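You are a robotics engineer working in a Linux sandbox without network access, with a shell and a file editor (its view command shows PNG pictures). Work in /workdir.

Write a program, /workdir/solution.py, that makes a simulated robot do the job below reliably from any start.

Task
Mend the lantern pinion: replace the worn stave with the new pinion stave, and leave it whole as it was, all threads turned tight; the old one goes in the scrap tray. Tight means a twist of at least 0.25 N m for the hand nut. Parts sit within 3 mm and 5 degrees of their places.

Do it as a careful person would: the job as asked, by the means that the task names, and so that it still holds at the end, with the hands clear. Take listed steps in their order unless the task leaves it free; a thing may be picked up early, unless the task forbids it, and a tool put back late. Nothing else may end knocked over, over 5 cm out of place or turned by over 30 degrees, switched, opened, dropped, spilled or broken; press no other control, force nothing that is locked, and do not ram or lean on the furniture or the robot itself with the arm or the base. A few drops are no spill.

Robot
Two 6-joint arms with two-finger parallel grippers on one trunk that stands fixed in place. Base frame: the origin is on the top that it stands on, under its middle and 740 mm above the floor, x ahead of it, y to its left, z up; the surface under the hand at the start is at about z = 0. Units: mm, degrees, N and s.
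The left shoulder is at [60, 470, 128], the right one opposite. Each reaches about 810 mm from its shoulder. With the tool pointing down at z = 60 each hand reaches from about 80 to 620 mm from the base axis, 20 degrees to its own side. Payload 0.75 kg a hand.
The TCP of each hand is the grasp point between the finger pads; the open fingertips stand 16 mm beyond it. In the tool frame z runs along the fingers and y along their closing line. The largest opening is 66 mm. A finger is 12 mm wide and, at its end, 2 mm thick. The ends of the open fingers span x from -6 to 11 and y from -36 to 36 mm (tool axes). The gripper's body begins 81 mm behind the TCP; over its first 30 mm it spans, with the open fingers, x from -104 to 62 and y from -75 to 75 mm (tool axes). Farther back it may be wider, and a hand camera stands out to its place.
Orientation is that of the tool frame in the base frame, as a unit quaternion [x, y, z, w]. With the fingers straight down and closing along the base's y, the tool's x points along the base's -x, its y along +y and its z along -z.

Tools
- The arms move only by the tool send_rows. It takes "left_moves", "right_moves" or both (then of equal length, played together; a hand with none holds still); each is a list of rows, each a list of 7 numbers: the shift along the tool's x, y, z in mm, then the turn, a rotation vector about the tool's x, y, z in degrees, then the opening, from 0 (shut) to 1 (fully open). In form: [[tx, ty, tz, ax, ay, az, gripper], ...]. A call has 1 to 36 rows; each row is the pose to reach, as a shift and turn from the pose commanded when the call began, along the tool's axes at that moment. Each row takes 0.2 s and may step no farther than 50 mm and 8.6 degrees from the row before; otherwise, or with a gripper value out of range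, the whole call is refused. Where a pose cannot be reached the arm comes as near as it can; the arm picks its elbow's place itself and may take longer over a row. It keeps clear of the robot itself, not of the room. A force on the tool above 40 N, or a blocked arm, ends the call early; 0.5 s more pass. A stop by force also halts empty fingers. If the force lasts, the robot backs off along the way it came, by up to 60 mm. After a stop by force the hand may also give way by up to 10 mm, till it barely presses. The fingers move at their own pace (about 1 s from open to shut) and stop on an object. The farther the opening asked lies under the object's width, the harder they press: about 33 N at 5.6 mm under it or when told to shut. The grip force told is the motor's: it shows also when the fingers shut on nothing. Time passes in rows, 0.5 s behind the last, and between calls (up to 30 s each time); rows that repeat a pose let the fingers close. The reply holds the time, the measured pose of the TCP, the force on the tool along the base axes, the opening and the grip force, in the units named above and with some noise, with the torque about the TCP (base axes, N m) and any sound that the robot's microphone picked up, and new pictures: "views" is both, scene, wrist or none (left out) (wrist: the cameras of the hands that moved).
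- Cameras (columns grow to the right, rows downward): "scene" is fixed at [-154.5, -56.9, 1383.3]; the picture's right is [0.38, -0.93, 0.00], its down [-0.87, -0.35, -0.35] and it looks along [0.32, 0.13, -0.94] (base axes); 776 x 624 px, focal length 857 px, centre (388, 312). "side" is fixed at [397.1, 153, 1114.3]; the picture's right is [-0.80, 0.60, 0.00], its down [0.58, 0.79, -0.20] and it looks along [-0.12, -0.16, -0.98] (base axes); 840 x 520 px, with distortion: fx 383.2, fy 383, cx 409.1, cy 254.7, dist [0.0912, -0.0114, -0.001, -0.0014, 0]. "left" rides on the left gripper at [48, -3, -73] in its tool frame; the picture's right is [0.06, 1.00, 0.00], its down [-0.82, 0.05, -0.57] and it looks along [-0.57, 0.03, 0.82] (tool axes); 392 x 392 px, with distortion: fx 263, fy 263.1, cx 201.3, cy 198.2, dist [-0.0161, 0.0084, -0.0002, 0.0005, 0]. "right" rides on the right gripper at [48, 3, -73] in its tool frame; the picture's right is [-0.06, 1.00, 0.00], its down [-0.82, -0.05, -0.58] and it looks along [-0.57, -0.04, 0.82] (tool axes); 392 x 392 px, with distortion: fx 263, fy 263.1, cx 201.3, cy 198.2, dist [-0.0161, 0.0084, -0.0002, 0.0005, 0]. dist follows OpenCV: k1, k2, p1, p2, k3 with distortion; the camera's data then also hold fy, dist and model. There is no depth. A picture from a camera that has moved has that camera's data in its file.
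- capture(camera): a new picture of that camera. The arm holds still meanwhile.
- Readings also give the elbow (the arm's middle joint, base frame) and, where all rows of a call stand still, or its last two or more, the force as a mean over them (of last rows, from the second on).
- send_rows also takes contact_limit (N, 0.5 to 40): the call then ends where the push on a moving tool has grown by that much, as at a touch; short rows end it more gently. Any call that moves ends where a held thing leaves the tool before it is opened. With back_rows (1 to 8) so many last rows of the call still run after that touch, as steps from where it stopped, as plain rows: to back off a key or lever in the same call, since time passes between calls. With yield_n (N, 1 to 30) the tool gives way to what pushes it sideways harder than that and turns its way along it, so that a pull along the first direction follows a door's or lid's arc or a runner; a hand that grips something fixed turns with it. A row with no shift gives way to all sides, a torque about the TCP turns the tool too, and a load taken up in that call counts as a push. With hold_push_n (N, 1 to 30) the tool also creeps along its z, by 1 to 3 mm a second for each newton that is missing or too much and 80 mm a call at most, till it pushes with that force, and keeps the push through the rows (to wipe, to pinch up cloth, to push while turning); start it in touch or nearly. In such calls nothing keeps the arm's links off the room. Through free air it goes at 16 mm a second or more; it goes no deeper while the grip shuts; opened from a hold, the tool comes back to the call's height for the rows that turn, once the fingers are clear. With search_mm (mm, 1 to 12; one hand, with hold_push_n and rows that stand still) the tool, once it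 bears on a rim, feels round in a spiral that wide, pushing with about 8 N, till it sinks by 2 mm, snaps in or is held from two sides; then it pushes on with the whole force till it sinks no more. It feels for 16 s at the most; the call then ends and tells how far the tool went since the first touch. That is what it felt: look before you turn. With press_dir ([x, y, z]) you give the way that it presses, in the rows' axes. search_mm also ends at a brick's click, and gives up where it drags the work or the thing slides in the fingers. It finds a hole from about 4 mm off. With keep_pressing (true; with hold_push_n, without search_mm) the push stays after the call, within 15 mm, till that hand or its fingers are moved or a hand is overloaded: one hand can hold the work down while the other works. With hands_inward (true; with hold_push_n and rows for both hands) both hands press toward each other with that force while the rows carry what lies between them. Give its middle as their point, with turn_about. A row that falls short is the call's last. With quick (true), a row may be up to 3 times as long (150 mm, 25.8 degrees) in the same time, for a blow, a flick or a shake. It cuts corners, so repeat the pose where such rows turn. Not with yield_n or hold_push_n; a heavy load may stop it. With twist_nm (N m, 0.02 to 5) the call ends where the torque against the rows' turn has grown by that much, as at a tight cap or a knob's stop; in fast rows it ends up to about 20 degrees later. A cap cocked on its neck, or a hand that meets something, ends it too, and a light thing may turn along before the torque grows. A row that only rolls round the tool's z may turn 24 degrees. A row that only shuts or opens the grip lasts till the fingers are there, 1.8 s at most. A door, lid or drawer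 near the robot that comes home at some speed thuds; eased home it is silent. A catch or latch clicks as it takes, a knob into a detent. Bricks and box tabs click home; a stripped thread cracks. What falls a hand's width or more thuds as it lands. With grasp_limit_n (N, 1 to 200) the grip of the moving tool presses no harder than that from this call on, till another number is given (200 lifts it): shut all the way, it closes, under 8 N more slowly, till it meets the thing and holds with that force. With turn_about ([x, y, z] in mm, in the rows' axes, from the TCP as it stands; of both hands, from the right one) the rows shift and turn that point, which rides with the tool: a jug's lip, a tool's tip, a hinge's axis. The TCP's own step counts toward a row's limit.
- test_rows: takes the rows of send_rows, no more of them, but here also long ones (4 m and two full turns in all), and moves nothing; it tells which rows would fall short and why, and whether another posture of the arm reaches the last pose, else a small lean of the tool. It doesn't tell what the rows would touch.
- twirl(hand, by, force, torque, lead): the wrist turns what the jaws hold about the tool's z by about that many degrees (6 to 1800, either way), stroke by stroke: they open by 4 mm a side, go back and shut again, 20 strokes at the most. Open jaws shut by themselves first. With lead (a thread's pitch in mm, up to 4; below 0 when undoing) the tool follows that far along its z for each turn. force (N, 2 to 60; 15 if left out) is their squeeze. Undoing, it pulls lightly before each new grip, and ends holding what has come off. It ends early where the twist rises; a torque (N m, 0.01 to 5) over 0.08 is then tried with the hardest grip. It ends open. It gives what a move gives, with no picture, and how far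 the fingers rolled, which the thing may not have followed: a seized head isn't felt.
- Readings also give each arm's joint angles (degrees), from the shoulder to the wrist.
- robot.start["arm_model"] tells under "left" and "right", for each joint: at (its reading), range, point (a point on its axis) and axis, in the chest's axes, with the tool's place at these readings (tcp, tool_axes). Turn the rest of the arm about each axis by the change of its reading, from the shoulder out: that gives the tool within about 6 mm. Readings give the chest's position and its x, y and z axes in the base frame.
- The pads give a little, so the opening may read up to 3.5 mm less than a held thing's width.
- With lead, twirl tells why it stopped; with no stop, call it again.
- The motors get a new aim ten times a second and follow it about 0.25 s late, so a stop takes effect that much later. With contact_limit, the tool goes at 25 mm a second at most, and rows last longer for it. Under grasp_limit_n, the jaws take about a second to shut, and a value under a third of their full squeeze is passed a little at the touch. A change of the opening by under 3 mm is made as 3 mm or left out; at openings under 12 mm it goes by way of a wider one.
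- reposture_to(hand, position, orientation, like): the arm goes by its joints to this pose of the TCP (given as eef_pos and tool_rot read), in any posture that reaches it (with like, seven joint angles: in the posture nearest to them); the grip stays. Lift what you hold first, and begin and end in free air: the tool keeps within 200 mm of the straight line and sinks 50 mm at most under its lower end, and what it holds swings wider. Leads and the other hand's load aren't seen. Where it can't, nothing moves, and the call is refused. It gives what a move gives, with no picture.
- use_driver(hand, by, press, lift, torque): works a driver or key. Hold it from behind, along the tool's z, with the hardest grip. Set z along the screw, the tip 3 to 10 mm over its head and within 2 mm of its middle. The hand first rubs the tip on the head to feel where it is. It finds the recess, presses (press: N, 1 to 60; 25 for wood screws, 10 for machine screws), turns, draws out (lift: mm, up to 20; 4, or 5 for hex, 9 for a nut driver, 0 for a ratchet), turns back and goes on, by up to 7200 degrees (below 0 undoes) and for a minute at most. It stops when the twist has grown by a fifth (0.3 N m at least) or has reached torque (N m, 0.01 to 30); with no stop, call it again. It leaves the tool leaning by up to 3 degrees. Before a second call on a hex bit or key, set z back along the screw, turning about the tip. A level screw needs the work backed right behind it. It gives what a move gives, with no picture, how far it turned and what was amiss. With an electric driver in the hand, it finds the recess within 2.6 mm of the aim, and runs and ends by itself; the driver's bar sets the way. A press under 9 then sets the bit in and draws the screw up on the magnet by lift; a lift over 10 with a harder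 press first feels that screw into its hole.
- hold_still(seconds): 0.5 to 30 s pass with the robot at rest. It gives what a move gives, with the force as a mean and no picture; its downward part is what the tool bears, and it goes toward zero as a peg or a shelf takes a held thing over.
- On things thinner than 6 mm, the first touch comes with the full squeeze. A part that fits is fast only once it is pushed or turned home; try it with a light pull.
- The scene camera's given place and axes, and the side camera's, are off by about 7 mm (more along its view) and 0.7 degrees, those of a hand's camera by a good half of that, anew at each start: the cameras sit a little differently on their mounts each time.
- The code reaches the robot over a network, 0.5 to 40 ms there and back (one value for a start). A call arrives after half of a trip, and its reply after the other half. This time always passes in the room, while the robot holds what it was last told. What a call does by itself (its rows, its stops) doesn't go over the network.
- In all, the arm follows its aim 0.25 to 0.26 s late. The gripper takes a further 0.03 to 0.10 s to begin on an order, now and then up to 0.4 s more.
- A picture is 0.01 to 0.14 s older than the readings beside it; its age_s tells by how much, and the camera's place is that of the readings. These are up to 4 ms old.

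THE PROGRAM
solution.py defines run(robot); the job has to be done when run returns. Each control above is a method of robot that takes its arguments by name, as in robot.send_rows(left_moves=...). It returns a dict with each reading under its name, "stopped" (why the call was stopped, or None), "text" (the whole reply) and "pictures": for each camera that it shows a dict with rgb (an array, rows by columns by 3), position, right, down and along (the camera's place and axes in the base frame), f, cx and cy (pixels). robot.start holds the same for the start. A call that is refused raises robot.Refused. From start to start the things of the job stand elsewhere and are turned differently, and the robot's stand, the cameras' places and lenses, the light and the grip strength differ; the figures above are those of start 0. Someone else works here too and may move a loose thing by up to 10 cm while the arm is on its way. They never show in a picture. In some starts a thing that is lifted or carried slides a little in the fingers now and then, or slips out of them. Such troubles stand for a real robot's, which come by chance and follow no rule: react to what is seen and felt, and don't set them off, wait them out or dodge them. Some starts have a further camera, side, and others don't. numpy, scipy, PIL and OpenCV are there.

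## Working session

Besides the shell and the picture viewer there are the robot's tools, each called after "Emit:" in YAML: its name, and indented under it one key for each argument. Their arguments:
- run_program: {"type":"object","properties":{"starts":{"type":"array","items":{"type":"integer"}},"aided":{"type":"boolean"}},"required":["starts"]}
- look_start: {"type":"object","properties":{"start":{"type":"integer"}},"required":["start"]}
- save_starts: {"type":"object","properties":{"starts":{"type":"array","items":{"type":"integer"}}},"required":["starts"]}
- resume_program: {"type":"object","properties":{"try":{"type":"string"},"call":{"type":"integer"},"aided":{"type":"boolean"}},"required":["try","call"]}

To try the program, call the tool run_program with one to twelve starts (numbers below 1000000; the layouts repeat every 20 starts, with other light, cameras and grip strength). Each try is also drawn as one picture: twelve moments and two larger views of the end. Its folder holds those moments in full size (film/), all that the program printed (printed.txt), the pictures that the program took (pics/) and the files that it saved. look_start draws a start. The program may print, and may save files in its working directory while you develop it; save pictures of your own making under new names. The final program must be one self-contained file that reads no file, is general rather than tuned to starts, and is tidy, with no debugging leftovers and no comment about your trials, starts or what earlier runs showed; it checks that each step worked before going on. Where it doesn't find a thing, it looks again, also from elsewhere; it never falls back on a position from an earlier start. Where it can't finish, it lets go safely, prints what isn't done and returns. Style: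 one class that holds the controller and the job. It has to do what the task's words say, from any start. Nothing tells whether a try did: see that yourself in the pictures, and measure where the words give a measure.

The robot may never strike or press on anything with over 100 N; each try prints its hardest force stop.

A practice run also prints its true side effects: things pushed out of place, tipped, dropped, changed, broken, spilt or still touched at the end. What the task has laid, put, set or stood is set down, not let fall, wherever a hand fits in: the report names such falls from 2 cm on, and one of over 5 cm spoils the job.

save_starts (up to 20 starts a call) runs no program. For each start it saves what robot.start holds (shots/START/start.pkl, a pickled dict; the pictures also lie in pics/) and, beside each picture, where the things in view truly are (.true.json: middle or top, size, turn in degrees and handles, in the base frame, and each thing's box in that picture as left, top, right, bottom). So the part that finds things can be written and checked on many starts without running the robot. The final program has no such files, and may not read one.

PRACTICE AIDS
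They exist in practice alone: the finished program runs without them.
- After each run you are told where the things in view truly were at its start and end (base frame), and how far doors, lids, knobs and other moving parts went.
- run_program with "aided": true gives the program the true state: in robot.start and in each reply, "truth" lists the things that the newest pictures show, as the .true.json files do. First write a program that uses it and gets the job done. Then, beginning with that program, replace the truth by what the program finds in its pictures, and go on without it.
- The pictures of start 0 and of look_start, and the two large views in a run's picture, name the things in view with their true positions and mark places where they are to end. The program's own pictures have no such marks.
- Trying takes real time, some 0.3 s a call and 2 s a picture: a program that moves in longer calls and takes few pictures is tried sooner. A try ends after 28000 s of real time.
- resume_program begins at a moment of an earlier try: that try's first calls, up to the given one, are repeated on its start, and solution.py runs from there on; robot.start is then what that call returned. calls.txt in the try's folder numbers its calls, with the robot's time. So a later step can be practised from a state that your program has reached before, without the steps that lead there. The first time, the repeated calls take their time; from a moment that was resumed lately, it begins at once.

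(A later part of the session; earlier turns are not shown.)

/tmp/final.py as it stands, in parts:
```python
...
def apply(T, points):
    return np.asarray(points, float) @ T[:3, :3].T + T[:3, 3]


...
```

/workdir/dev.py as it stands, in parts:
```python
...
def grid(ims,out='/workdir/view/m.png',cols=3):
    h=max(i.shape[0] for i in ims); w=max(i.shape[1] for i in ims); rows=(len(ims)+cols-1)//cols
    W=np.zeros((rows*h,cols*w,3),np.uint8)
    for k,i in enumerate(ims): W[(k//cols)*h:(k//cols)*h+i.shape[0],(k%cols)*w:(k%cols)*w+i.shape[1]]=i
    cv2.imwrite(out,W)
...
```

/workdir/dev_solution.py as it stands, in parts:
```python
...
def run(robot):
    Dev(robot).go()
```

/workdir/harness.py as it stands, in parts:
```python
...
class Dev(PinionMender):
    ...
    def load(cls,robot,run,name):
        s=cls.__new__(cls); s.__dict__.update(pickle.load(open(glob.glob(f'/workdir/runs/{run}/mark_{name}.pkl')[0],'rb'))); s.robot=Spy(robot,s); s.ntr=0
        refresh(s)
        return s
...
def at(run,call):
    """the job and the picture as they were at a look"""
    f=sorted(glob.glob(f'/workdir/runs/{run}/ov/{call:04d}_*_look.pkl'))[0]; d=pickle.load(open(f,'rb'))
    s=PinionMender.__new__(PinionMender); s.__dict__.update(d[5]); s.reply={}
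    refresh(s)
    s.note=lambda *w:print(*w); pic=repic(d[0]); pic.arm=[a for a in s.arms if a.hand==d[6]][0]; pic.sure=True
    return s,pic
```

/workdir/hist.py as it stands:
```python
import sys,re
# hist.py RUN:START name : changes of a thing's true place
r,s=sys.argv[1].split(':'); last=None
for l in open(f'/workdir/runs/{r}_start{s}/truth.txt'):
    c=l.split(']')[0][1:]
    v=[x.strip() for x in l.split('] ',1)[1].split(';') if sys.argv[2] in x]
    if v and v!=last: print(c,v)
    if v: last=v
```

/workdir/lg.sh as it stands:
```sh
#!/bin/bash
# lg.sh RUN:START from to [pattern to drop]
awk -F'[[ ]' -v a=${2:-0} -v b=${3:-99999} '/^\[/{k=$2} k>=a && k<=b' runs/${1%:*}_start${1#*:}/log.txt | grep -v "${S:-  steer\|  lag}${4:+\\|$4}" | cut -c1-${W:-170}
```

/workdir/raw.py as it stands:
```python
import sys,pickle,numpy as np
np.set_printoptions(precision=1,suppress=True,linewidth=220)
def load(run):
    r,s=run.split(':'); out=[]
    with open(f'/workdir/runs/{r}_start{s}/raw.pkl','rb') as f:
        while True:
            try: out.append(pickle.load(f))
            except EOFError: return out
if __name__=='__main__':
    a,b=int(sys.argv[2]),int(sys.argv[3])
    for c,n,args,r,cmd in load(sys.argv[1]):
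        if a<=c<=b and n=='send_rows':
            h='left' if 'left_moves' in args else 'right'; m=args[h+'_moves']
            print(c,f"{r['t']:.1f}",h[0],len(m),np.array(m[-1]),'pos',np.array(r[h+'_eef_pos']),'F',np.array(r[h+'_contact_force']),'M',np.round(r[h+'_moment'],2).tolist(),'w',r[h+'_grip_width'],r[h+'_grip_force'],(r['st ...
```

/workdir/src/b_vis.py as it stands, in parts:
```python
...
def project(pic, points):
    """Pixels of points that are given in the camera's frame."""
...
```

Emit:
run_program:
  starts: [52,55,57,58,68,59,73,40]
  aided: true

```text
start 52: the program ran to its end; ended at 1121 s after 1007 calls; force stops 0; side effects: none; picture: runs/028_start52/film.png
truly, at the start (base frame, mm): pinion stave middle [300.0, -245.0, 55.0], turned -90.0 degrees; pinion stave middle [290.0, -81.0, 104.0], turned -90.0 degrees; pinion stave middle [326.0, -61.0, 104.0], turned -90.0 degrees; pinion stave middle [326.0, -20.0, 104.0], turned -90.0 degrees; pinion stave middle [290.0, 1.0, 104.0], turned -90.0 degrees; pinion stave middle [254.0, -20.0, 104.0], turned -90.0 degrees; top disc middle [290.0, -40.0, 151.0], turned -90.0 degrees; thick washer middle [290.0, -40.0, 172.0], turned -90.0 degrees; hand nut middle [290.0, -40.0, 185.0], turned -90.0 degrees; thread cap middle [290.0, -40.0, 206.0], turned -90.0 degrees; worn stave middle [254.0, -61.0, 104.0], turned -90.0 degrees; scrap tray top [260.0, 230.0, 16.0], turned -90.0 degrees; scrap tray middle [260.0, 230.0, 28.0], turned -90.0 degrees
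truly, at the end (base frame, mm): pinion stave middle [254.0, -61.0, 104.0], turned -74.0 degrees; pinion stave middle [289.0, -81.0, 104.0], turned -90.0 degrees; pinion stave middle [325.0, -61.0, 104.0], turned -90.0 degrees; pinion stave middle [325.0, -20.0, 104.0], turned -90.0 degrees; pinion stave middle [289.0, 1.0, 104.0], turned -90.0 degrees; pinion stave middle [254.0, -20.0, 104.0], turned -90.0 degrees; top disc middle [289.0, -40.0, 151.0], turned -90.0 degrees; thick washer middle [289.0, -41.0, 172.0], turned -91.0 degrees; hand nut middle [289.0, -41.0, 185.0], turned 155.0 degrees; thread cap middle [289.0, -41.0, 206.0], turned -99.0 degrees; worn stave middle [268.0, 233.0, 24.0], turned 180.0 degrees; scrap tray top [260.0, 230.0, 16.0], turned -90.0 degrees; scrap tray middle [260.0, 230.0, 28.0], turned -90.0 degrees; pinion leaflet middle [644.0, 249.0, 133.0], turned -90.0 degrees
The pinion is mended.

start 55: the program ran to its end; ended at 1128 s after 1022 calls; force stops 0; side effects: none; picture: runs/028_start55/film.png
truly, at the start (base frame, mm): pinion stave middle [300.0, -245.0, 55.0], turned -90.0 degrees; pinion stave middle [290.0, -81.0, 104.0], turned -90.0 degrees; pinion stave middle [326.0, -61.0, 104.0], turned -90.0 degrees; pinion stave middle [326.0, -20.0, 104.0], turned -90.0 degrees; pinion stave middle [290.0, 1.0, 104.0], turned -90.0 degrees; pinion stave middle [254.0, -20.0, 104.0], turned -90.0 degrees; top disc middle [290.0, -40.0, 151.0], turned -90.0 degrees; thick washer middle [290.0, -40.0, 172.0], turned -90.0 degrees; hand nut middle [290.0, -40.0, 185.0], turned -90.0 degrees; thread cap middle [290.0, -40.0, 206.0], turned -90.0 degrees; worn stave middle [254.0, -61.0, 104.0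], turned -90.0 degrees; scrap tray top [260.0, 230.0, 16.0], turned -90.0 degrees; pinion stand middle [290.0, -40.0, 109.0], turned -90.0 degrees; pinion repair board middle [345.0, -40.0, 12.0], turned -90.0 degrees; scrap tray middle [260.0, 230.0, 28.0], turned -90.0 degrees
truly, at the end (base frame, mm): pinion stave middle [254.0, -60.0, 104.0], turned -73.0 degrees; pinion stave middle [290.0, -81.0, 104.0], turned -90.0 degrees; pinion stave middle [325.0, -60.0, 104.0], turned -90.0 degrees; pinion stave middle [325.0, -20.0, 104.0], turned -90.0 degrees; pinion stave middle [290.0, 1.0, 104.0], turned -90.0 degrees; pinion stave middle [254.0, -20.0, 104.0], turned -90.0 degrees; top disc middle [290.0, -40.0, 151.0], turned -90.0 degrees; thick washer middle [289.0, -39.0, 172.0], turned -100.0 degrees; hand nut middle [290.0, -40.0, 185.0], turned 143.0 degrees; thread cap middle [290.0, -40.0, 206.0], turned -98.0 degrees; worn stave middle [258.0, 230.0, 25.0], turned -1.0 degrees; scrap tray top [260.0, 230.0, 16.0], turned -90.0 degrees; scrap tray middle [260.0, 230.0, 28.0], turned -90.0 degrees
The pinion is mended.

start 57: the program ran to its end; ended at 1097 s after 984 calls; force stops 1, the hardest at 40 N; side effects: none; picture: runs/028_start57/film.png
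truly, at the start (base frame, mm): pinion stave middle [300.0, -245.0, 55.0], turned -90.0 degrees; pinion stave middle [290.0, -81.0, 104.0], turned -90.0 degrees; pinion stave middle [326.0, -60.0, 104.0], turned -90.0 degrees; pinion stave middle [326.0, -19.0, 104.0], turned -90.0 degrees; pinion stave middle [290.0, 1.0, 104.0], turned -90.0 degrees; pinion stave middle [255.0, -19.0, 104.0], turned -90.0 degrees; top disc middle [290.0, -40.0, 151.0], turned -90.0 degrees; thick washer middle [290.0, -40.0, 172.0], turned -90.0 degrees; hand nut middle [290.0, -40.0, 185.0], turned -90.0 degrees; thread cap middle [290.0, -40.0, 206.0], turned -90.0 degrees; worn stave middle [255.0, -60.0, 104.0], turned -90.0 degrees; scrap tray top [260.0, 230.0, 16.0], turned -90.0 degrees; pinion stand middle [290.0, -40.0, 109.0], turned -90.0 degrees; pinion repair board middle [345.0, -40.0, 12.0], turned -90.0 degrees; scrap tray middle [260.0, 230.0, 28.0], turned -90.0 degrees
truly, at the end (base frame, mm): pinion stave middle [254.0, -61.0, 104.0], turned -73.0 degrees; pinion stave middle [290.0, -81.0, 104.0], turned -90.0 degrees; pinion stave middle [325.0, -60.0, 104.0], turned -90.0 degrees; pinion stave middle [325.0, -19.0, 104.0], turned -90.0 degrees; pinion stave middle [289.0, 1.0, 104.0], turned -90.0 degrees; pinion stave middle [254.0, -20.0, 104.0], turned -90.0 degrees; top disc middle [289.0, -39.0, 151.0], turned -90.0 degrees; thick washer middle [288.0, -40.0, 172.0], turned -99.0 degrees; hand nut middle [290.0, -40.0, 185.0], turned 156.0 degrees; thread cap middle [290.0, -40.0, 206.0], turned -99.0 degrees; worn stave middle [261.0, 231.0, 25.0], turned 180.0 degrees; scrap tray top [260.0, 230.0, 16.0], turned -90.0 degrees; scrap tray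 middle [260.0, 230.0, 28.0], turned -90.0 degrees; pinion leaflet middle [645.0, 239.0, 133.0], turned -89.0 degrees
The pinion is mended.

start 58: the program ran to its end; ended at 1111 s after 971 calls; force stops 0; side effects: none; picture: runs/028_start58/film.png
truly, at the start (base frame, mm): pinion stave middle [300.0, -245.0, 55.0], turned -90.0 degrees; pinion stave middle [290.0, -81.0, 104.0], turned -90.0 degrees; pinion stave middle [326.0, -60.0, 104.0], turned -90.0 degrees; pinion stave middle [326.0, -19.0, 104.0], turned -90.0 degrees; pinion stave middle [290.0, 1.0, 104.0], turned -90.0 degrees; pinion stave middle [255.0, -19.0, 104.0], turned -90.0 degrees; top disc middle [290.0, -40.0, 151.0], turned -90.0 degrees; thick washer middle [290.0, -40.0, 172.0], turned -90.0 degrees; hand nut middle [290.0, -40.0, 185.0], turned -90.0 degrees; thread cap middle [290.0, -40.0, 206.0], turned -90.0 degrees; worn stave middle [255.0, -60.0, 104.0], turned -90.0 degrees; scrap tray top [260.0, 230.0, 16.0], turned -90.0 degrees; pinion stand middle [290.0, -40.0, 109.0], turned -90.0 degrees; pinion repair board middle [345.0, -40.0, 12.0], turned -90.0 degrees; scrap tray middle [260.0, 230.0, 28.0], turned -90.0 degrees
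truly, at the end (base frame, mm): pinion stave middle [254.0, -60.0, 104.0], turned -73.0 degrees; pinion stave middle [290.0, -80.0, 104.0], turned -90.0 degrees; pinion stave middle [325.0, -60.0, 104.0], turned -90.0 degrees; pinion stave middle [325.0, -19.0, 104.0], turned -90.0 degrees; pinion stave middle [290.0, 2.0, 104.0], turned -90.0 degrees; pinion stave middle [254.0, -19.0, 104.0], turned -90.0 degrees; top disc middle [290.0, -39.0, 151.0], turned -90.0 degrees; thick washer middle [289.0, -40.0, 172.0], turned -100.0 degrees; hand nut middle [290.0, -40.0, 185.0], turned 141.0 degrees; thread cap middle [290.0, -40.0, 206.0], turned -99.0 degrees; worn stave middle [259.0, 231.0, 25.0], turned 0.0 degrees; scrap tray top [260.0, 230.0, 16.0], turned -90.0 degrees; scrap tray middle [260.0, 230.0, 28.0], turned -90.0 degrees
The pinion is mended.

start 68: the program ran to its end; ended at 1237 s after 1120 calls; force stops 1, the hardest at 40 N; side effects: none; picture: runs/028_start68/film.png
truly, at the start (base frame, mm): pinion stave middle [300.0, -245.0, 55.0], turned -90.0 degrees; pinion stave middle [290.0, -81.0, 104.0], turned -90.0 degrees; pinion stave middle [326.0, -61.0, 104.0], turned -90.0 degrees; pinion stave middle [326.0, -20.0, 104.0], turned -90.0 degrees; pinion stave middle [290.0, 1.0, 104.0], turned -90.0 degrees; pinion stave middle [254.0, -20.0, 104.0], turned -90.0 degrees; top disc middle [290.0, -40.0, 151.0], turned -90.0 degrees; thick washer middle [290.0, -40.0, 172.0], turned -90.0 degrees; hand nut middle [290.0, -40.0, 185.0], turned -90.0 degrees; thread cap middle [290.0, -40.0, 206.0], turned -90.0 degrees; worn stave middle [254.0, -61.0, 104.0], turned -90.0 degrees; scrap tray top [260.0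, 230.0, 16.0], turned -90.0 degrees; pinion stand middle [290.0, -40.0, 109.0], turned -90.0 degrees; pinion repair board middle [345.0, -40.0, 12.0], turned -90.0 degrees; scrap tray middle [260.0, 230.0, 28.0], turned -90.0 degrees
truly, at the end (base frame, mm): pinion stave middle [254.0, -61.0, 104.0], turned -75.0 degrees; pinion stave middle [290.0, -81.0, 104.0], turned -90.0 degrees; pinion stave middle [325.0, -61.0, 104.0], turned -90.0 degrees; pinion stave middle [325.0, -20.0, 104.0], turned -90.0 degrees; pinion stave middle [290.0, 1.0, 104.0], turned -90.0 degrees; pinion stave middle [254.0, -20.0, 104.0], turned -90.0 degrees; top disc middle [290.0, -40.0, 151.0], turned -89.0 degrees; thick washer middle [289.0, -41.0, 172.0], turned -100.0 degrees; hand nut middle [290.0, -40.0, 185.0], turned 142.0 degrees; thread cap middle [290.0, -40.0, 206.0], turned -98.0 degrees; worn stave middle [264.0, 232.0, 25.0], turned 180.0 degrees; scrap tray top [260.0, 230.0, 16.0], turned -90.0 degrees; scrap tray middle [260.0, 230.0, 28.0], turned -90.0 degrees; pinion leaflet middle [642.0, 242.0, 133.0], turned -88.0 degrees
Trouble: the hand nut isn't where it was.
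  at call 762
The pinion is mended.

start 59: the program ran to its end; ended at 1430 s after 1125 calls; force stops 0; side effects: none; picture: runs/028_start59/film.png
truly, at the start (base frame, mm): pinion stave middle [300.0, -195.0, 55.0], turned -90.0 degrees; pinion stave middle [290.0, -31.0, 104.0], turned -90.0 degrees; pinion stave middle [326.0, -11.0, 104.0], turned -90.0 degrees; pinion stave middle [326.0, 30.0, 104.0], turned -90.0 degrees; pinion stave middle [290.0, 51.0, 104.0], turned -90.0 degrees; pinion stave middle [254.0, 30.0, 104.0], turned -90.0 degrees; top disc middle [290.0, 10.0, 151.0], turned -90.0 degrees; thick washer middle [290.0, 10.0, 172.0], turned -90.0 degrees; hand nut middle [290.0, 10.0, 185.0], turned -90.0 degrees; thread cap middle [290.0, 10.0, 206.0], turned -90.0 degrees; worn stave middle [254.0, -11.0, 104.0], turned -90.0 degrees; scrap tray top [260.0, 280.0, 16.0], turned -90.0 degrees; scrap tray middle [260.0, 280.0, 28.0], turned -90.0 degrees; pinion leaflet middle [635.0, 284.0, 133.0], turned -90.0 degrees
truly, at the end (base frame, mm): pinion stave middle [254.0, -10.0, 104.0], turned -107.0 degrees; pinion stave middle [290.0, -31.0, 104.0], turned -90.0 degrees; pinion stave middle [325.0, -10.0, 104.0], turned -90.0 degrees; pinion stave middle [326.0, 31.0, 104.0], turned -90.0 degrees; pinion stave middle [290.0, 52.0, 104.0], turned -90.0 degrees; pinion stave middle [254.0, 31.0, 104.0], turned -90.0 degrees; top disc middle [290.0, 10.0, 151.0], turned -90.0 degrees; thick washer middle [290.0, 11.0, 172.0], turned -90.0 degrees; hand nut middle [289.0, 11.0, 185.0], turned 59.0 degrees; thread cap middle [225.0, 150.0, 22.0], turned -86.0 degrees; worn stave middle [260.0, 293.0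, 25.0], turned 6.0 degrees; scrap tray top [258.0, 296.0, 16.0], turned -84.0 degrees; pinion stand middle [290.0, 10.0, 109.0], turned -90.0 degrees; pinion repair board middle [345.0, 10.0, 12.0], turned -90.0 degrees; scrap tray middle [258.0, 296.0, 28.0], turned -84.0 degrees
 the hand nut is nowhere to be seen.
  at call 1035
No view from there, as a move was refused (row 1 steps farther than a row can; nothing moved).
No view from there, as a move was refused (row 1 steps farther than a row can; nothing moved).
No view from there, as a move was refused (row 1 steps farther than a row can; nothing moved).
No view from there, as a move was refused (row 1 steps farther than a row can; nothing moved).
No view from there, as a move was refused (row 1 steps farther than a row can; nothing moved).
No view from there, as a move was refused (row 1 steps farther than a row can; nothing moved).
No view from there, as a move was refused (row 1 steps farther than a row can; nothing moved).
No view from there, as a move was refused (row 1 steps farther than a row can; nothing moved).
No view from there, as a move was refused (row 1 steps farther than a row can; nothing moved).
No view from there, as the right hand finds no free way.
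No view from there, as a move was refused (row 1 steps farther than a row can; nothing moved).
No view from there, as a move was refused (row 1 steps farther than a row can; nothing moved).
No view from there, as the right hand finds no room.
No view from there, as a move was refused (row 1 steps farther than a row can; nothing moved).
Trouble: the hand nut is nowhere to be seen.
  at call 1101
No view from there, as a move was refused (row 1 steps farther than a row can; nothing moved).
No view from there, as a move was refused (row 1 steps farther than a row can; nothing moved).
No view from there, as a move was refused (row 1 steps farther than a row can; nothing moved).
No view from there, as a move was refused (row 1 steps farther than a row can; nothing moved).
No view from there, as a move was refused (row 1 steps farther than a row can; nothing moved).
No view from there, as a move was refused (row 1 steps farther than a row can; nothing moved).
No view from there, as a move was refused (row 1 steps farther than a row can; nothing moved).
No view from there, as the right hand finds no free way.
No view from there, as a move was refused (row 1 steps farther than a row can; nothing moved).
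No view from there, as a move was refused (row 1 steps farther than a row can; nothing moved).
No view from there, as the right hand finds no room.
No view from there, as a move was refused (row 1 steps farther than a row can; nothing moved).
Trouble: the hand nut is nowhere to be seen.
  at call 1125
too many troubles

start 73: the program ran to its end; ended at 1150 s after 1013 calls; force stops 1, the hardest at 40 N; side effects: none; picture: runs/028_start73/film.png
truly, at the start (base frame, mm): pinion stave middle [300.0, -145.0, 55.0], turned -90.0 degrees; pinion stave middle [290.0, 19.0, 104.0], turned -90.0 degrees; pinion stave middle [326.0, 39.0, 104.0], turned -90.0 degrees; pinion stave middle [326.0, 80.0, 104.0], turned -90.0 degrees; pinion stave middle [290.0, 101.0, 104.0], turned -90.0 degrees; pinion stave middle [254.0, 80.0, 104.0], turned -90.0 degrees; top disc middle [290.0, 60.0, 151.0], turned -90.0 degrees; thick washer middle [290.0, 60.0, 172.0], turned -90.0 degrees; hand nut middle [290.0, 60.0, 185.0], turned -90.0 degrees; thread cap middle [290.0, 60.0, 206.0], turned -90.0 degrees; worn stave middle [254.0, 39.0, 104.0], turned -90.0 degrees; scrap tray top [260.0, 330.0, 16.0], turned -90.0 degrees; scrap tray middle [260.0, 330.0, 28.0], turned -90.0 degrees; pinion stand middle [290.0, 60.0, 109.0], turned -90.0 degrees; pinion repair board middle [345.0, 60.0, 12.0], turned -90.0 degrees
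truly, at the end (base frame, mm): pinion stave middle [254.0, 40.0, 104.0], turned -75.0 degrees; pinion stave middle [289.0, 20.0, 104.0], turned -90.0 degrees; pinion stave middle [325.0, 41.0, 104.0], turned -90.0 degrees; pinion stave middle [325.0, 81.0, 104.0], turned -90.0 degrees; pinion stave middle [289.0, 102.0, 104.0], turned -90.0 degrees; pinion stave middle [254.0, 81.0, 104.0], turned -90.0 degrees; top disc middle [289.0, 60.0, 151.0], turned -89.0 degrees; thick washer middle [289.0, 61.0, 172.0], turned -80.0 degrees; hand nut middle [290.0, 61.0, 185.0], turned 160.0 degrees; thread cap middle [290.0, 61.0, 206.0], turned -80.0 degrees; worn stave middle [260.0, 328.0, 25.0], turned -180.0 degrees; scrap tray top [260.0, 330.0, 16.0], turned -90.0 degrees; scrap tray middle [260.0, 330.0, 28.0], turned -90.0 degrees; pinion leaflet middle [635.0, 332.0, 133.0], turned -90.0 degrees
The pinion is mended.

start 40: the program ran to its end; ended at 1143 s after 1016 calls; force stops 1, the hardest at 40 N; side effects: none; picture: runs/028_start40/film.png
truly, at the start (base frame, mm): pinion stave middle [300.0, -245.0, 55.0], turned -90.0 degrees; pinion stave middle [290.0, -81.0, 104.0], turned -90.0 degrees; pinion stave middle [326.0, -60.0, 104.0], turned -90.0 degrees; pinion stave middle [326.0, -19.0, 104.0], turned -90.0 degrees; pinion stave middle [290.0, 1.0, 104.0], turned -90.0 degrees; pinion stave middle [255.0, -19.0, 104.0], turned -90.0 degrees; top disc middle [290.0, -40.0, 151.0], turned -90.0 degrees; thick washer middle [290.0, -40.0, 172.0], turned -90.0 degrees; hand nut middle [290.0, -40.0, 185.0], turned -90.0 degrees; thread cap middle [290.0, -40.0, 206.0], turned -90.0 degrees; worn stave middle [255.0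, -60.0, 104.0], turned -90.0 degrees; scrap tray top [260.0, 230.0, 16.0], turned -90.0 degrees; pinion stand middle [290.0, -40.0, 109.0], turned -90.0 degrees; pinion repair board middle [345.0, -40.0, 12.0], turned -90.0 degrees; scrap tray middle [260.0, 230.0, 28.0], turned -90.0 degrees
truly, at the end (base frame, mm): pinion stave middle [254.0, -61.0, 104.0], turned -73.0 degrees; pinion stave middle [290.0, -81.0, 104.0], turned -90.0 degrees; pinion stave middle [325.0, -61.0, 104.0], turned -90.0 degrees; pinion stave middle [325.0, -19.0, 104.0], turned -90.0 degrees; pinion stave middle [290.0, 1.0, 104.0], turned -90.0 degrees; pinion stave middle [254.0, -20.0, 104.0], turned -90.0 degrees; top disc middle [289.0, -40.0, 151.0], turned -90.0 degrees; thick washer middle [289.0, -40.0, 172.0], turned -101.0 degrees; hand nut middle [290.0, -40.0, 185.0], turned 146.0 degrees; thread cap middle [290.0, -40.0, 206.0], turned -98.0 degrees; worn stave middle [263.0, 228.0, 25.0], turned -180.0 degrees; scrap tray top [260.0, 230.0, 16.0], turned -90.0 degrees; scrap tray middle [260.0, 230.0, 28.0], turned -90.0 degrees
The pinion is mended.
```

```bash
cd /workdir && grep -n "TROUBLE\|SAID\|MARK" runs/028_start59/log.txt | cut -c1-220 | head -60; python3 hist.py 028:59 "hand nut"; python3 hist.py 028:59 "scrap tray"
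```

```text
27:[16 34s] MARK 1 call 16
55:[24 61s] MARK 2 call 24
86:[49 90s] SAID send_rows {'views': 'none'} heard: pop
123:[75 120s] MARK 3 call 75
283:[216 306s] SAID send_rows {'views': 'none'} heard: thud | stopped in row 11 (left hand): the held thing left the tool; the commanded pose is now the measured one
284:[216 312s] TROUBLE the hand nut has left the fingers
285:[216 312s] MARK t1 call 216
328:[234 354s] MARK 4 call 234
404:[292 422s] MARK 5 call 292
499:[370 496s] MARK 6 call 370
507:[374 506s] MARK 7 call 374
563:[415 554s] TROUBLE the scrap tray isn't where it was
564:[415 554s] MARK t2 call 415
631:[456 627s] MARK 8 call 456
757:[556 720s] MARK 9 call 556
819:[602 768s] SAID send_rows {'views': 'none'} stopped in row 4 (left hand): the held thing left the tool; the commanded pose is now the measured one
820:[602 770s] TROUBLE the top disc has left the fingers
821:[602 770s] MARK t3 call 602
991:[732 887s] MARK 10 call 732
1112:[827 974s] MARK 11 call 827
1221:[912 1065s] MARK 12 call 912
1227:[914 1068s] TROUBLE the hand nut isn't where it was
1228:[914 1068s] MARK t4 call 914
1232:[917 1070s] SAID send_rows {'views': 'none'} left hand out of reach, approached as far as the arm can: row 1 (row 1: the arm is stretched; short by 8.0 mm and 0.0 degrees)
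1235:[919 1072s] SAID send_rows {'views': 'none'} left hand out of reach, approached as far as the arm can: row 1 (row 1: the arm is stretched; short by 5.0 mm and 0.0 degrees)
1237:[920 1072s] SAID send_rows {'views': 'none'} left hand out of reach, approached as far as the arm can: row 1 (row 1: the arm is stretched; short by 5.0 mm and 0.0 degrees)
1242:[924 1076s] SAID send_rows {'views': 'none'} left hand out of reach, approached as far as the arm can: row 1 (row 1: the arm is stretched; short by 7.0 mm and 0.0 degrees)
1254:[935 1084s] SAID send_rows {'views': 'none'} left hand out of reach, approached as far as the arm can: row 1 (row 1: the arm is stretched; short by 7.0 mm and 0.0 degrees)
1260:[940 1088s] SAID send_rows {'views': 'none'} left hand out of reach, approached as far as the arm can: row 1 (row 1: the arm is stretched; short by 7.0 mm and 0.0 degrees)
1266:[945 1092s] SAID send_rows {'views': 'none'} left hand out of reach, approached as far as the arm can: row 1 (row 1: the arm is stretched; short by 7.0 mm and 0.0 degrees)
1269:[947 1093s] SAID send_rows {'views': 'none'} left hand out of reach, approached as far as the arm can: row 1 (row 1: the arm is stretched; short by 7.0 mm and 0.0 degrees)
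1271:[948 1094s] SAID send_rows {'views': 'none'} left hand out of reach, approached as far as the arm can: row 1 (row 1: the arm is stretched; short by 5.0 mm and 0.0 degrees)
1288:[964 1106s] SAID send_rows {'views': 'none'} left hand out of reach, approached as far as the arm can: row 1 (row 1: the arm is stretched; short by 7.0 mm and 0.0 degrees)
1379:[1004 1186s] TROUBLE the hand nut is nowhere to be seen
1380:[1004 1186s] MARK t5 call 1004
1383:[1006 1189s] SAID send_rows {'views': 'none'} left hand out of reach, approached as far as the arm can: row 1 (row 1: the arm is stretched; short by 4.0 mm and 0.0 degrees)
1385:[1007 1190s] SAID send_rows {'views': 'none'} left hand out of reach, approached as far as the arm can: row 1 (row 1: the arm is stretched; short by 4.0 mm and 0.0 degrees)
1387:[1008 1190s] SAID send_rows {'views': 'none'} left hand out of reach, approached as far as the arm can: row 1 (row 1: the arm is stretched; short by 4.0 mm and 0.0 degrees)
1460:[1035 1256s] TROUBLE the hand nut is nowhere to be seen
1461:[1035 1256s] MARK t6 call 1035
1574:[1101 1356s] TROUBLE the hand nut is nowhere to be seen
1575:[1101 1356s] MARK t7 call 1101
1650:[1125 1429s] TROUBLE the hand nut is nowhere to be seen
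1651:[1125 1429s] MARK t8 call 1125
2 ['hand nut [290.0, 10.0, 185.0] -90.0 0']
110 ['hand nut [290.0, 10.0, 186.0] -145.0 0']
128 ['hand nut [290.0, 10.0, 188.0] 156.0 0']
137 ['hand nut [290.0, 10.0, 189.0] 96.0 0']
144 ['hand nut [290.0, 10.0, 191.0] 35.0 0']
151 ['hand nut [290.0, 10.0, 192.0] -25.0 0']
163 ['hand nut [290.0, 10.0, 194.0] -85.0 0']
178 ['hand nut [290.0, 10.0, 195.0] -144.0 0']
192 ['hand nut [290.0, 10.0, 195.0] 156.0 0']
215 ['hand nut [289.0, 12.0, 232.0] 156.0 1']
227 ['hand nut [299.0, 202.0, 21.0] -160.0 180']
864 ['hand nut [299.0, 204.0, 45.0] -161.0 179']
866 ['hand nut [299.0, 203.0, 46.0] -161.0 179']
869 ['hand nut [291.0, 9.0, 240.0] 58.0 179']
875 ['hand nut [290.0, 9.0, 226.0] 59.0 179']
911 ['hand nut [289.0, 11.0, 185.0] 59.0 180']
2 ['scrap tray [260.0, 280.0, 28.0] -90.0 0']
227 ['scrap tray [258.0, 294.0, 28.0] -84.0 0']
454 ['scrap tray [259.0, 293.0, 28.0] -84.0 0']
864 ['scrap tray [258.0, 296.0, 28.0] -84.0 0']
```

```bash
cd /workdir && python3 hist.py 028:68 "hand nut"; python3 hist.py 028:68 "thread cap";  python3 hist.py 028:68 "thick washer"; grep -n "TROUBLE\|SAID\|MARK" runs/028_start68/log.txt | cut -c1-220 | head -40; python3 hist.py 026:28 "hand nut"
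```

```text
2 ['hand nut [290.0, -40.0, 185.0] -90.0 0']
103 ['hand nut [290.0, -40.0, 186.0] -138.0 0']
114 ['hand nut [290.0, -40.0, 188.0] 162.0 0']
121 ['hand nut [290.0, -40.0, 189.0] 102.0 0']
135 ['hand nut [290.0, -40.0, 191.0] 42.0 0']
145 ['hand nut [290.0, -40.0, 192.0] -18.0 0']
155 ['hand nut [290.0, -40.0, 194.0] -78.0 0']
162 ['hand nut [290.0, -40.0, 195.0] -139.0 0']
173 ['hand nut [290.0, -40.0, 195.0] 161.0 0']
198 ['hand nut [288.0, -41.0, 229.0] 161.0 1']
200 ['hand nut [462.0, -237.0, 51.0] 150.0 2']
228 ['hand nut [465.0, -239.0, 21.0] 149.0 0']
762 ['hand nut [443.0, -180.0, 21.0] 151.0 0']
815 ['hand nut [443.0, -180.0, 48.0] 152.0 1']
817 ['hand nut [463.0, -277.0, 56.0] 145.0 1']
842 ['hand nut [466.0, -278.0, 21.0] 145.0 0']
882 ['hand nut [466.0, -277.0, 44.0] 145.0 0']
884 ['hand nut [466.0, -277.0, 46.0] 145.0 0']
886 ['hand nut [289.0, -42.0, 237.0] 180.0 1']
893 ['hand nut [291.0, -41.0, 223.0] 180.0 2']
921 ['hand nut [290.0, -40.0, 195.0] 178.0 0']
951 ['hand nut [290.0, -40.0, 194.0] -98.0 0']
961 ['hand nut [290.0, -40.0, 193.0] -38.0 0']
969 ['hand nut [290.0, -40.0, 191.0] 23.0 0']
982 ['hand nut [290.0, -40.0, 190.0] 82.0 0']
995 ['hand nut [290.0, -40.0, 188.0] 142.0 0']
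1003 ['hand nut [290.0, -40.0, 187.0] -158.0 0']
1011 ['hand nut [290.0, -40.0, 186.0] -57.0 0']
1038 ['hand nut [290.0, -40.0, 185.0] 142.0 0']
2 ['thread cap [290.0, -40.0, 206.0] -90.0 0']
46 ['thread cap [291.0, -39.0, 232.0] -89.0 2']
48 ['thread cap [224.0, -180.0, 54.0] -95.0 1']
72 ['thread cap [226.0, -180.0, 22.0] -95.0 0']
1070 ['thread cap [225.0, -179.0, 47.0] -95.0 0']
1072 ['thread cap [225.0, -178.0, 48.0] -95.0 0']
1074 ['thread cap [291.0, -41.0, 236.0] -98.0 0']
1082 ['thread cap [290.0, -41.0, 221.0] -98.0 1']
1117 ['thread cap [290.0, -40.0, 206.0] -98.0 0']
2 ['thick washer [290.0, -40.0, 172.0] -90.0 0']
266 ['thick washer [288.0, -40.0, 226.0] -90.0 0']
268 ['thick washer [464.0, -316.0, 43.0] -137.0 1']
291 ['thick washer [465.0, -320.0, 16.0] -137.0 0']
705 ['thick washer [465.0, -319.0, 40.0] -137.0 1']
707 ['thick washer [466.0, -319.0, 42.0] -137.0 0']
709 ['thick washer [289.0, -40.0, 234.0] -101.0 1']
716 ['thick washer [291.0, -41.0, 219.0] -101.0 1']
751 ['thick washer [290.0, -41.0, 172.0] -101.0 0']
1038 ['thick washer [289.0, -41.0, 172.0] -100.0 0']
1070 ['thick washer [290.0, -41.0, 172.0] -100.0 0']
1117 ['thick washer [289.0, -41.0, 172.0] -100.0 0']
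27:[16 33s] MARK 1 call 16
55:[24 60s] MARK 2 call 24
80:[44 81s] SAID send_rows {'views': 'none'} heard: pop
119:[72 112s] MARK 3 call 72
302:[228 316s] MARK 4 call 228
382:[291 378s] MARK 5 call 291
480:[372 453s] MARK 6 call 372
488:[376 461s] MARK 7 call 376
592:[453 555s] MARK 8 call 453
699:[534 628s] MARK 9 call 534
866:[670 747s] MARK 10 call 670
974:[752 824s] MARK 11 call 752
993:[762 836s] TROUBLE the hand nut isn't where it was
994:[762 836s] MARK t1 call 762
1210:[922 988s] MARK 12 call 922
1310:[1017 1122s] SAID send_rows {'views': 'none', 'twist_nm': 0.12} stopped in row 16 (right hand): the torque grew by the amount asked; the commanded pose is now the measured one
1335:[1039 1147s] MARK 13 call 1039
1423:[1108 1215s] SAID send_rows {'views': 'none'} heard: snap | stops so far: 1, the hardest at 40 N | stopped in row 5 (right hand): the force on the tool passed its limit at 40 N (the readings are from after the stop)
1426:[1109 1216s] SAID send_rows {'views': 'none'} stops so far: 1, the hardest at 40 N
1427:[1110 1218s] SAID send_rows {'views': 'none'} stops so far: 1, the hardest at 40 N
1429:[1111 1219s] SAID send_rows {'views': 'none'} stops so far: 1, the hardest at 40 N
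1431:[1112 1220s] SAID send_rows {'views': 'none'} stops so far: 1, the hardest at 40 N
1433:[1113 1220s] SAID send_rows {'views': 'none'} stops so far: 1, the hardest at 40 N
1435:[1114 1221s] SAID send_rows {'views': 'none'} stops so far: 1, the hardest at 40 N
1437:[1115 1222s] SAID send_rows {'views': 'none'} stops so far: 1, the hardest at 40 N
1439:[1116 1222s] SAID send_rows {'views': 'none'} stops so far: 1, the hardest at 40 N
1445:[1118 1225s] MARK 14 call 1118
1447:[1119 1225s] SAID send_rows {'views': 'none'} stops so far: 1, the hardest at 40 N
1450:[1120 1231s] SAID send_rows {'views': 'none'} stops so far: 1, the hardest at 40 N
2 ['hand nut [290.0, -40.0, 185.0] -90.0 0']
102 ['hand nut [290.0, -40.0, 186.0] -139.0 0']
109 ['hand nut [290.0, -40.0, 188.0] 161.0 0']
119 ['hand nut [290.0, -40.0, 189.0] 101.0 0']
127 ['hand nut [290.0, -40.0, 191.0] 41.0 0']
134 ['hand nut [290.0, -40.0, 192.0] -19.0 0']
144 ['hand nut [290.0, -40.0, 194.0] -78.0 0']
156 ['hand nut [290.0, -40.0, 195.0] -139.0 0']
167 ['hand nut [290.0, -41.0, 195.0] 161.0 0']
194 ['hand nut [288.0, -41.0, 232.0] 161.0 1']
196 ['hand nut [460.0, -247.0, 51.0] 150.0 2']
223 ['hand nut [463.0, -249.0, 21.0] 149.0 0']
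285 ['hand nut [448.0, -195.0, 21.0] 149.0 0']
364 ['hand nut [443.0, -219.0, 21.0] 151.0 0']
```

```bash
cd /workdir && ./lg.sh 028:59 215 234 "chosen\|route"; ./lg.sh 028:59 828 914 "chosen\|route" | head -70; ls runs/028_start59/ov | grep "^02[23]"
```

```text
[215 306s] look left 206 222 moved [0.   0.12 0.12] strain 0.6
[215 306s] held hand nut (60, 76) (59, 76) False [-0.7  0.   0.2] [-0.1  2.2 -1.1] at [287.4   6.8 223.9] 1.4 -84.2
      true [289.0, 12.0, 232.0] yaw 156.0 tilt 1
[216 306s] SAID send_rows {'views': 'none'} heard: thud | stopped in row 11 (left hand): the held thing left the tool; the commanded pose is now the measured one
[216 312s] TROUBLE the hand nut has left the fingers
[216 312s] MARK t1 call 216
[227 323s] look left 317 345 moved [ 0.13  0.09 -0.12] strain 0.6
[227 323s] spy hand nut True 0 0 credit [0.] [  0.    0.    1.  288.1   4.4 176. ]
[227 323s] spy hand nut False 79 82 credit [0.89] [ -0.   -0.    1.  298.  197.1   7.3]
[227 323s] spy hand nut False 103 109 credit [0.88] [  0.    0.   -1.  297.8 197.   27.3]
[227 323s] spy hand nut False 41 86 credit [0.33] [ -1.    0.2  -0.  297.8 194.2  29.2]
[229 330s] look left 224 252 moved [ 0.28 -0.41  0.34] strain 1.4
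[229 330s] spy hand nut False 35 76 credit [0.31 0.32] [ -0.    0.    1.  301.3 206.8  16. ]
[229 330s] spy hand nut False 48 106 credit [0.3  0.32] [ -0.   -0.   -1.  287.8 204.7  34.1]
[229 330s] spy hand nut False 40 110 credit [0.29 0.43] [  0.5  -0.8   0.  283.8 214.3  30.7]
[231 337s] look right 229 276 moved [-0.27  0.03  0.32] strain 0.8
[231 337s] spy hand nut True 0 0 credit [0.] [  0.    0.    1.  288.1   4.4 176. ]
[231 337s] spy hand nut False 68 93 credit [0.67] [  0.    0.1   1.  298.1 192.7   9.9]
[231 337s] spy hand nut False 97 112 credit [0.79] [ -0.    0.   -1.  297.8 194.8  31.1]
[231 337s] spy hand nut False 60 111 credit [0.45] [ -0.   -1.    0.  300.7 202.4  28.7]
[234 354s] look right 64 78 moved [-0.4   0.14 -0.39] strain 0.9
[234 354s] spy hand nut False 61 82 credit [0.74 0.72] [  0.1   0.1   1.  291.5 193.4  11.6]
[234 354s] spy hand nut False 75 92 credit [0.82 0.68] [ -0.   -0.   -1.  297.6 196.7  30. ]
[234 354s] spy hand nut False 42 99 credit [0.3  0.45] [ -0.7  -0.7  -0.  294.7 200.9  28.7]
[234 354s] found hand nut False [  0.    0.    1.  292.1 193.9  11.6]
      true [299.0, 202.0, 21.0] yaw -160.0 tilt 180
[234 354s] MARK 4 call 234
[830 986s] look left 15 15 moved [0. 0. 0.] strain 0.7
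[830 986s] part hand nut 63 107 [ 5.2 -0.6 -1.7] [-0.1 -0.1 -2.8] [297.2 195.2   9.9]
      true [299.0, 202.0, 21.0] yaw -160.0 tilt 180
[840 994s] look left 9 10 moved [0. 0. 0.] strain 0.3
[840 994s] part hand nut 65 103 [ 1.   1.5 -1.5] [ 0.   0.2 -0.1] [297.6 196.9   8.4]
      true [299.0, 202.0, 21.0] yaw -160.0 tilt 180
[864 1013s] look left 6 6 moved [0. 0. 0.] strain 0.1
[864 1013s] held hand nut (41, 76) (46, 77) False [-0.2  0.1 -0.1] [0.9 0.1 2.1] at [296.7 198.1  32.2] 1.9 20.6
      true [299.0, 204.0, 45.0] yaw -161.0 tilt 179
[866 1015s] look right 450 532 moved [-0.04  0.07 -0.02] strain 0.8
[869 1028s] look right 449 530 moved [-0.01  0.02  0.  ] strain 0.6
[870 1029s] look left 200 219 moved [-0.17 -0.03  0.1 ] strain 0.5
[870 1029s] held hand nut (111, 188) (86, 144) False [ 0.4  0.3 -0.2] [ 0.3  0.  -1.8] at [289.    4.2 227.1] 0.5 -122.7
      true [291.0, 9.0, 240.0] yaw 58.0 tilt 179
[875 1034s] look right 436 529 moved [ 0.04 -0.14  0.07] strain 0.8
[876 1035s] look left 178 209 moved [-0.09 -0.05 -0.07] strain 0.3
[876 1035s] held hand nut (111, 186) (116, 186) False [-0.3 -0.6  0.4] [-0.6  0.4 -0.1] at [287.5   4.6 213. ] 1.2 -121.4
      true [290.0, 9.0, 226.0] yaw 59.0 tilt 179
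[902 1056s] inserted [ 0.3 -0.3  0.5] [  6.9 -10.8   4.9]
[911 1064s] look right 433 519 moved [-0.02 -0.05 -0.04] strain 0.5
[912 1065s] look left 246 261 moved [0.07 0.12 0.  ] strain 0.6
[912 1065s] part hand nut 105 203 [ 0.2 -0.2 -1.7] [ 0.   0.1 -0. ] [288.    5.1 185.3]
      true [289.0, 11.0, 185.0] yaw 59.0 tilt 180
[912 1065s] MARK 12 call 912
[914 1068s] look left 336 358 moved [0.28 0.19 0.13] strain 1.0
[914 1068s] part hand nut 43 101 [ 0.1  0.1 -0.8] [-0.1  0.   5.8] [288.3   5.  186.2]
      true [289.0, 11.0, 185.0] yaw 59.0 tilt 180
[914 1068s] TROUBLE the hand nut isn't where it was
[914 1068s] MARK t4 call 914
0227_071_look.jpg
0227_071_look.pkl
0227_072_spy.jpg
0227_072_spy.pkl
0227_073_spy.jpg
0227_073_spy.pkl
0227_074_spy.jpg
0227_074_spy.pkl
0227_075_spy.jpg
0227_075_spy.pkl
0229_076_look.jpg
0229_076_look.pkl
0229_077_spy.jpg
0229_077_spy.pkl
0229_078_spy.jpg
0229_078_spy.pkl
0229_079_spy.jpg
0229_079_spy.pkl
0231_080_look.jpg
0231_080_look.pkl
0231_081_spy.jpg
0231_081_spy.pkl
0231_082_spy.jpg
0231_082_spy.pkl
0231_083_spy.jpg
0231_083_spy.pkl
0231_084_spy.jpg
0231_084_spy.pkl
0234_085_look.jpg
0234_085_look.pkl
0234_086_spy.jpg
0234_086_spy.pkl
0234_087_spy.jpg
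0234_087_spy.pkl
0234_088_spy.jpg
0234_088_spy.pkl
0237_089_look.jpg
0237_089_look.pkl
0237_090_part.jpg
0237_090_part.pkl
```

```bash
cd /workdir && python3 raw.py 028:59 913 922; cat ov.py
```

```text
913 1067.5 l 6 [ 2.3  0.5  4.9  0.7 22.7  3.6  0.8] pos [293.7  16.5 230.6] F [-12.6  23.8 -11.1] M [-0.4, -0.1, 0.03] w 56.0 0.0 
914 1068.3 l 1 [0.  0.  0.  0.  0.  0.  0.8] pos [293.7  16.5 230.7] F [-11.5  22.7 -11.2] M [-0.33, -0.07, 0.01] w 56.0 0.2 
915 1069.3 l 1 [ 0.   0.  -5.   0.   0.   0.   0.8] pos [294.2  15.3 236.1] F [-6.4 12.1 -5.2] M [-0.34, -0.05, 0.01] w 56.0 0.1 
916 1070.1 l 1 [ 0.5  0.1 -5.   0.   0.   0.   0.8] pos [294.   16.  232.1] F [ 5.6 -8.8  4. ] M [0.31, 0.24, 0.01] w 56.0 0.0 
917 1070.8 l 1 [ 0.1  0.  -5.   0.2 -0.3  0.   0.8] pos [294.   16.1 231.9] F [ 4.1 -9.   4.8] M [0.28, 0.21, -0.02] w 56.0 0.1 
918 1071.6 l 1 [ 0.2  0.  -5.   0.2 -0.3  0.   0.8] pos [292.2  18.2 243.5] F [-4.7  8.8 -3.2] M [-0.27, -0.27, 0.06] w 56.0 0.1 
919 1072.3 l 1 [-0.9  0.4 -5.   0.   0.   0.   0.8] pos [292.3  18.2 243.8] F [-6.4  8.3 -2.9] M [-0.31, -0.28, 0.04] w 56.0 0.1 
920 1073.3 l 1 [-0.8  0.3 -5.   0.   0.   0.   0.8] pos [292.8  17.1 234.8] F [-2.   1.2 -3.3] M [-0.04, -0.11, 0.05] w 56.0 0.0 
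921 1074.1 l 1 [-0.2  0.2 -5.   0.   0.   0.   0.8] pos [293.   17.1 233.9] F [-1.4  1.4 -5.4] M [-0.3, -0.23, 0.1] w 56.0 0.0 
922 1074.8 l 1 [-0.   0.2 -5.   0.2 -0.3  0.   0.8] pos [293.   17.2 234.1] F [-1.8  1.3 -5.2] M [-0.29, -0.24, 0.08] w 56.0 0.0 
import sys,glob,cv2,numpy as np
from dev import grid
r,s=sys.argv[1].split(':'); fs=sorted(glob.glob(f'/workdir/runs/{r}_start{s}/ov/*.jpg'))
sel=sys.argv[2]; cols=int(sys.argv[3]) if len(sys.argv)>3 else 3; sc=float(sys.argv[4]) if len(sys.argv)>4 else 0.66
if ':' in sel: a,b=sel.split(':'); fs=[f for f in fs if int(a)<=int(f.split('/')[-1][:4])<=int(b)]
else: fs=[f for k in sel.split(',') for f in fs if f.split('/')[-1].startswith(f'{int(k):04d}_')]
if len(sys.argv)>5: fs=[f for f in fs if any(k in f for k in sys.argv[5].split(','))]
print([f.split('/')[-1] for f in fs]); grid([cv2.resize(cv2.imread(f),None,fx=sc,fy=sc,interpolation=cv2.INTER_AREA) for f in fs],cols=cols)
```

```bash
cd /workdir && python3 ov.py 028:59 227,229,231,234,830,840 3 0.56 look
```

```text
['0227_071_look.jpg', '0229_076_look.jpg', '0231_080_look.jpg', '0234_085_look.jpg', '0830_207_look.jpg', '0840_209_look.jpg']
```

View /workdir/view/m.png

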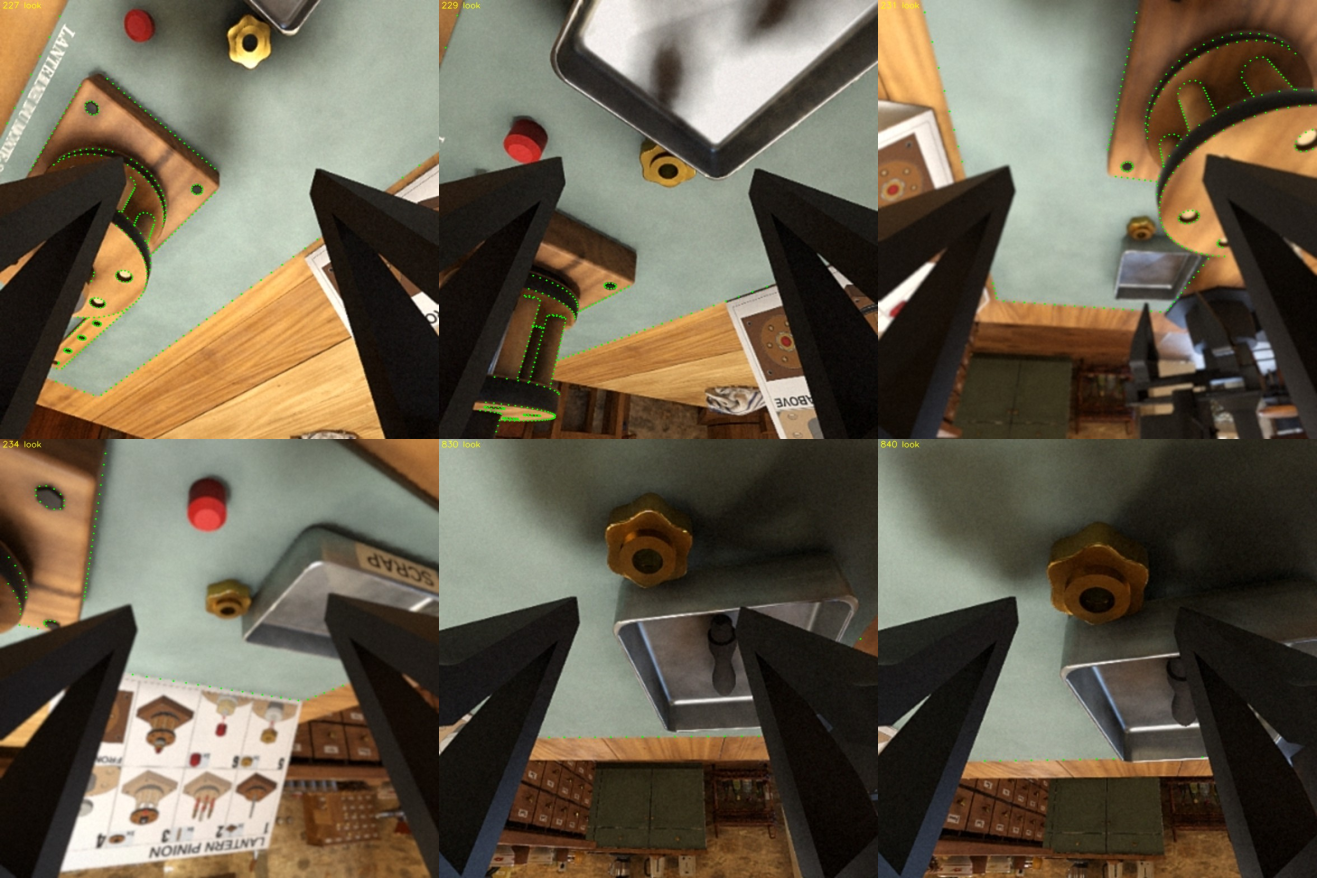

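```bash
cd /workdir && cat > t13.py <<'E'
from harness import *
ims=[]
def crop(run,call,P,half=55,k=-1):
    s,pic=at(run,call); c=project(pic,apply(inv(pic.eye),np.array(P,float)))
    d=np.linalg.norm(pic.eye[:3,3]-P); h=int(263*32/d)
    M=np.array([[220/h,0,220-220/h*c[0]],[0,220/h,220-220/h*c[1]]])
    im=cv2.warpAffine(pic.rgb,M,(440,440),flags=cv2.INTER_CUBIC)[:,:,::-1]
    im=(255*(im/255.)**0.7).astype(np.uint8); cv2.putText(im,f'{run[:3]} {call} d={d:.0f}',(4,14),0,0.5,(0,255,255),1); ims.append(im)
crop('028_start59',840,[297.6,196.9,21]); crop('028_start59',864,[296.7,198.1,42]); crop('028_start59',869,[289,4.2,236]); crop('028_start59',875,[287.5,4.6,222])
crop('028_start59',911,[288,5,185]); crop('028_start59',912,[288,5,185]); 
import glob
for f in sorted(glob.glob('runs/028_start40/ov/*held.pkl')):
    d=pickle.load(open(f,'rb'))
    if d[1]['hand nut'][0] is None and d[6]=='left': print(f,d[4][0][:3,3]); c=int(f.split('/')[-1][:4])-1; P=d[4][0][:3,3]+UP*9; crop('028_start40',c,P)
grid(ims[:9],cols=3)
E
python3 t13.py
```

```text
runs/028_start40/ov/0770_182_held.pkl [287.41 -41.76 224.28]
runs/028_start40/ov/0776_186_held.pkl [287.54 -39.14 211.29]
runs/028_start40/ov/0790_190_held.pkl [288.11 -40.51 207.03]
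runs/028_start40/ov/0801_194_held.pkl [289.22 -39.44 210.42]
```

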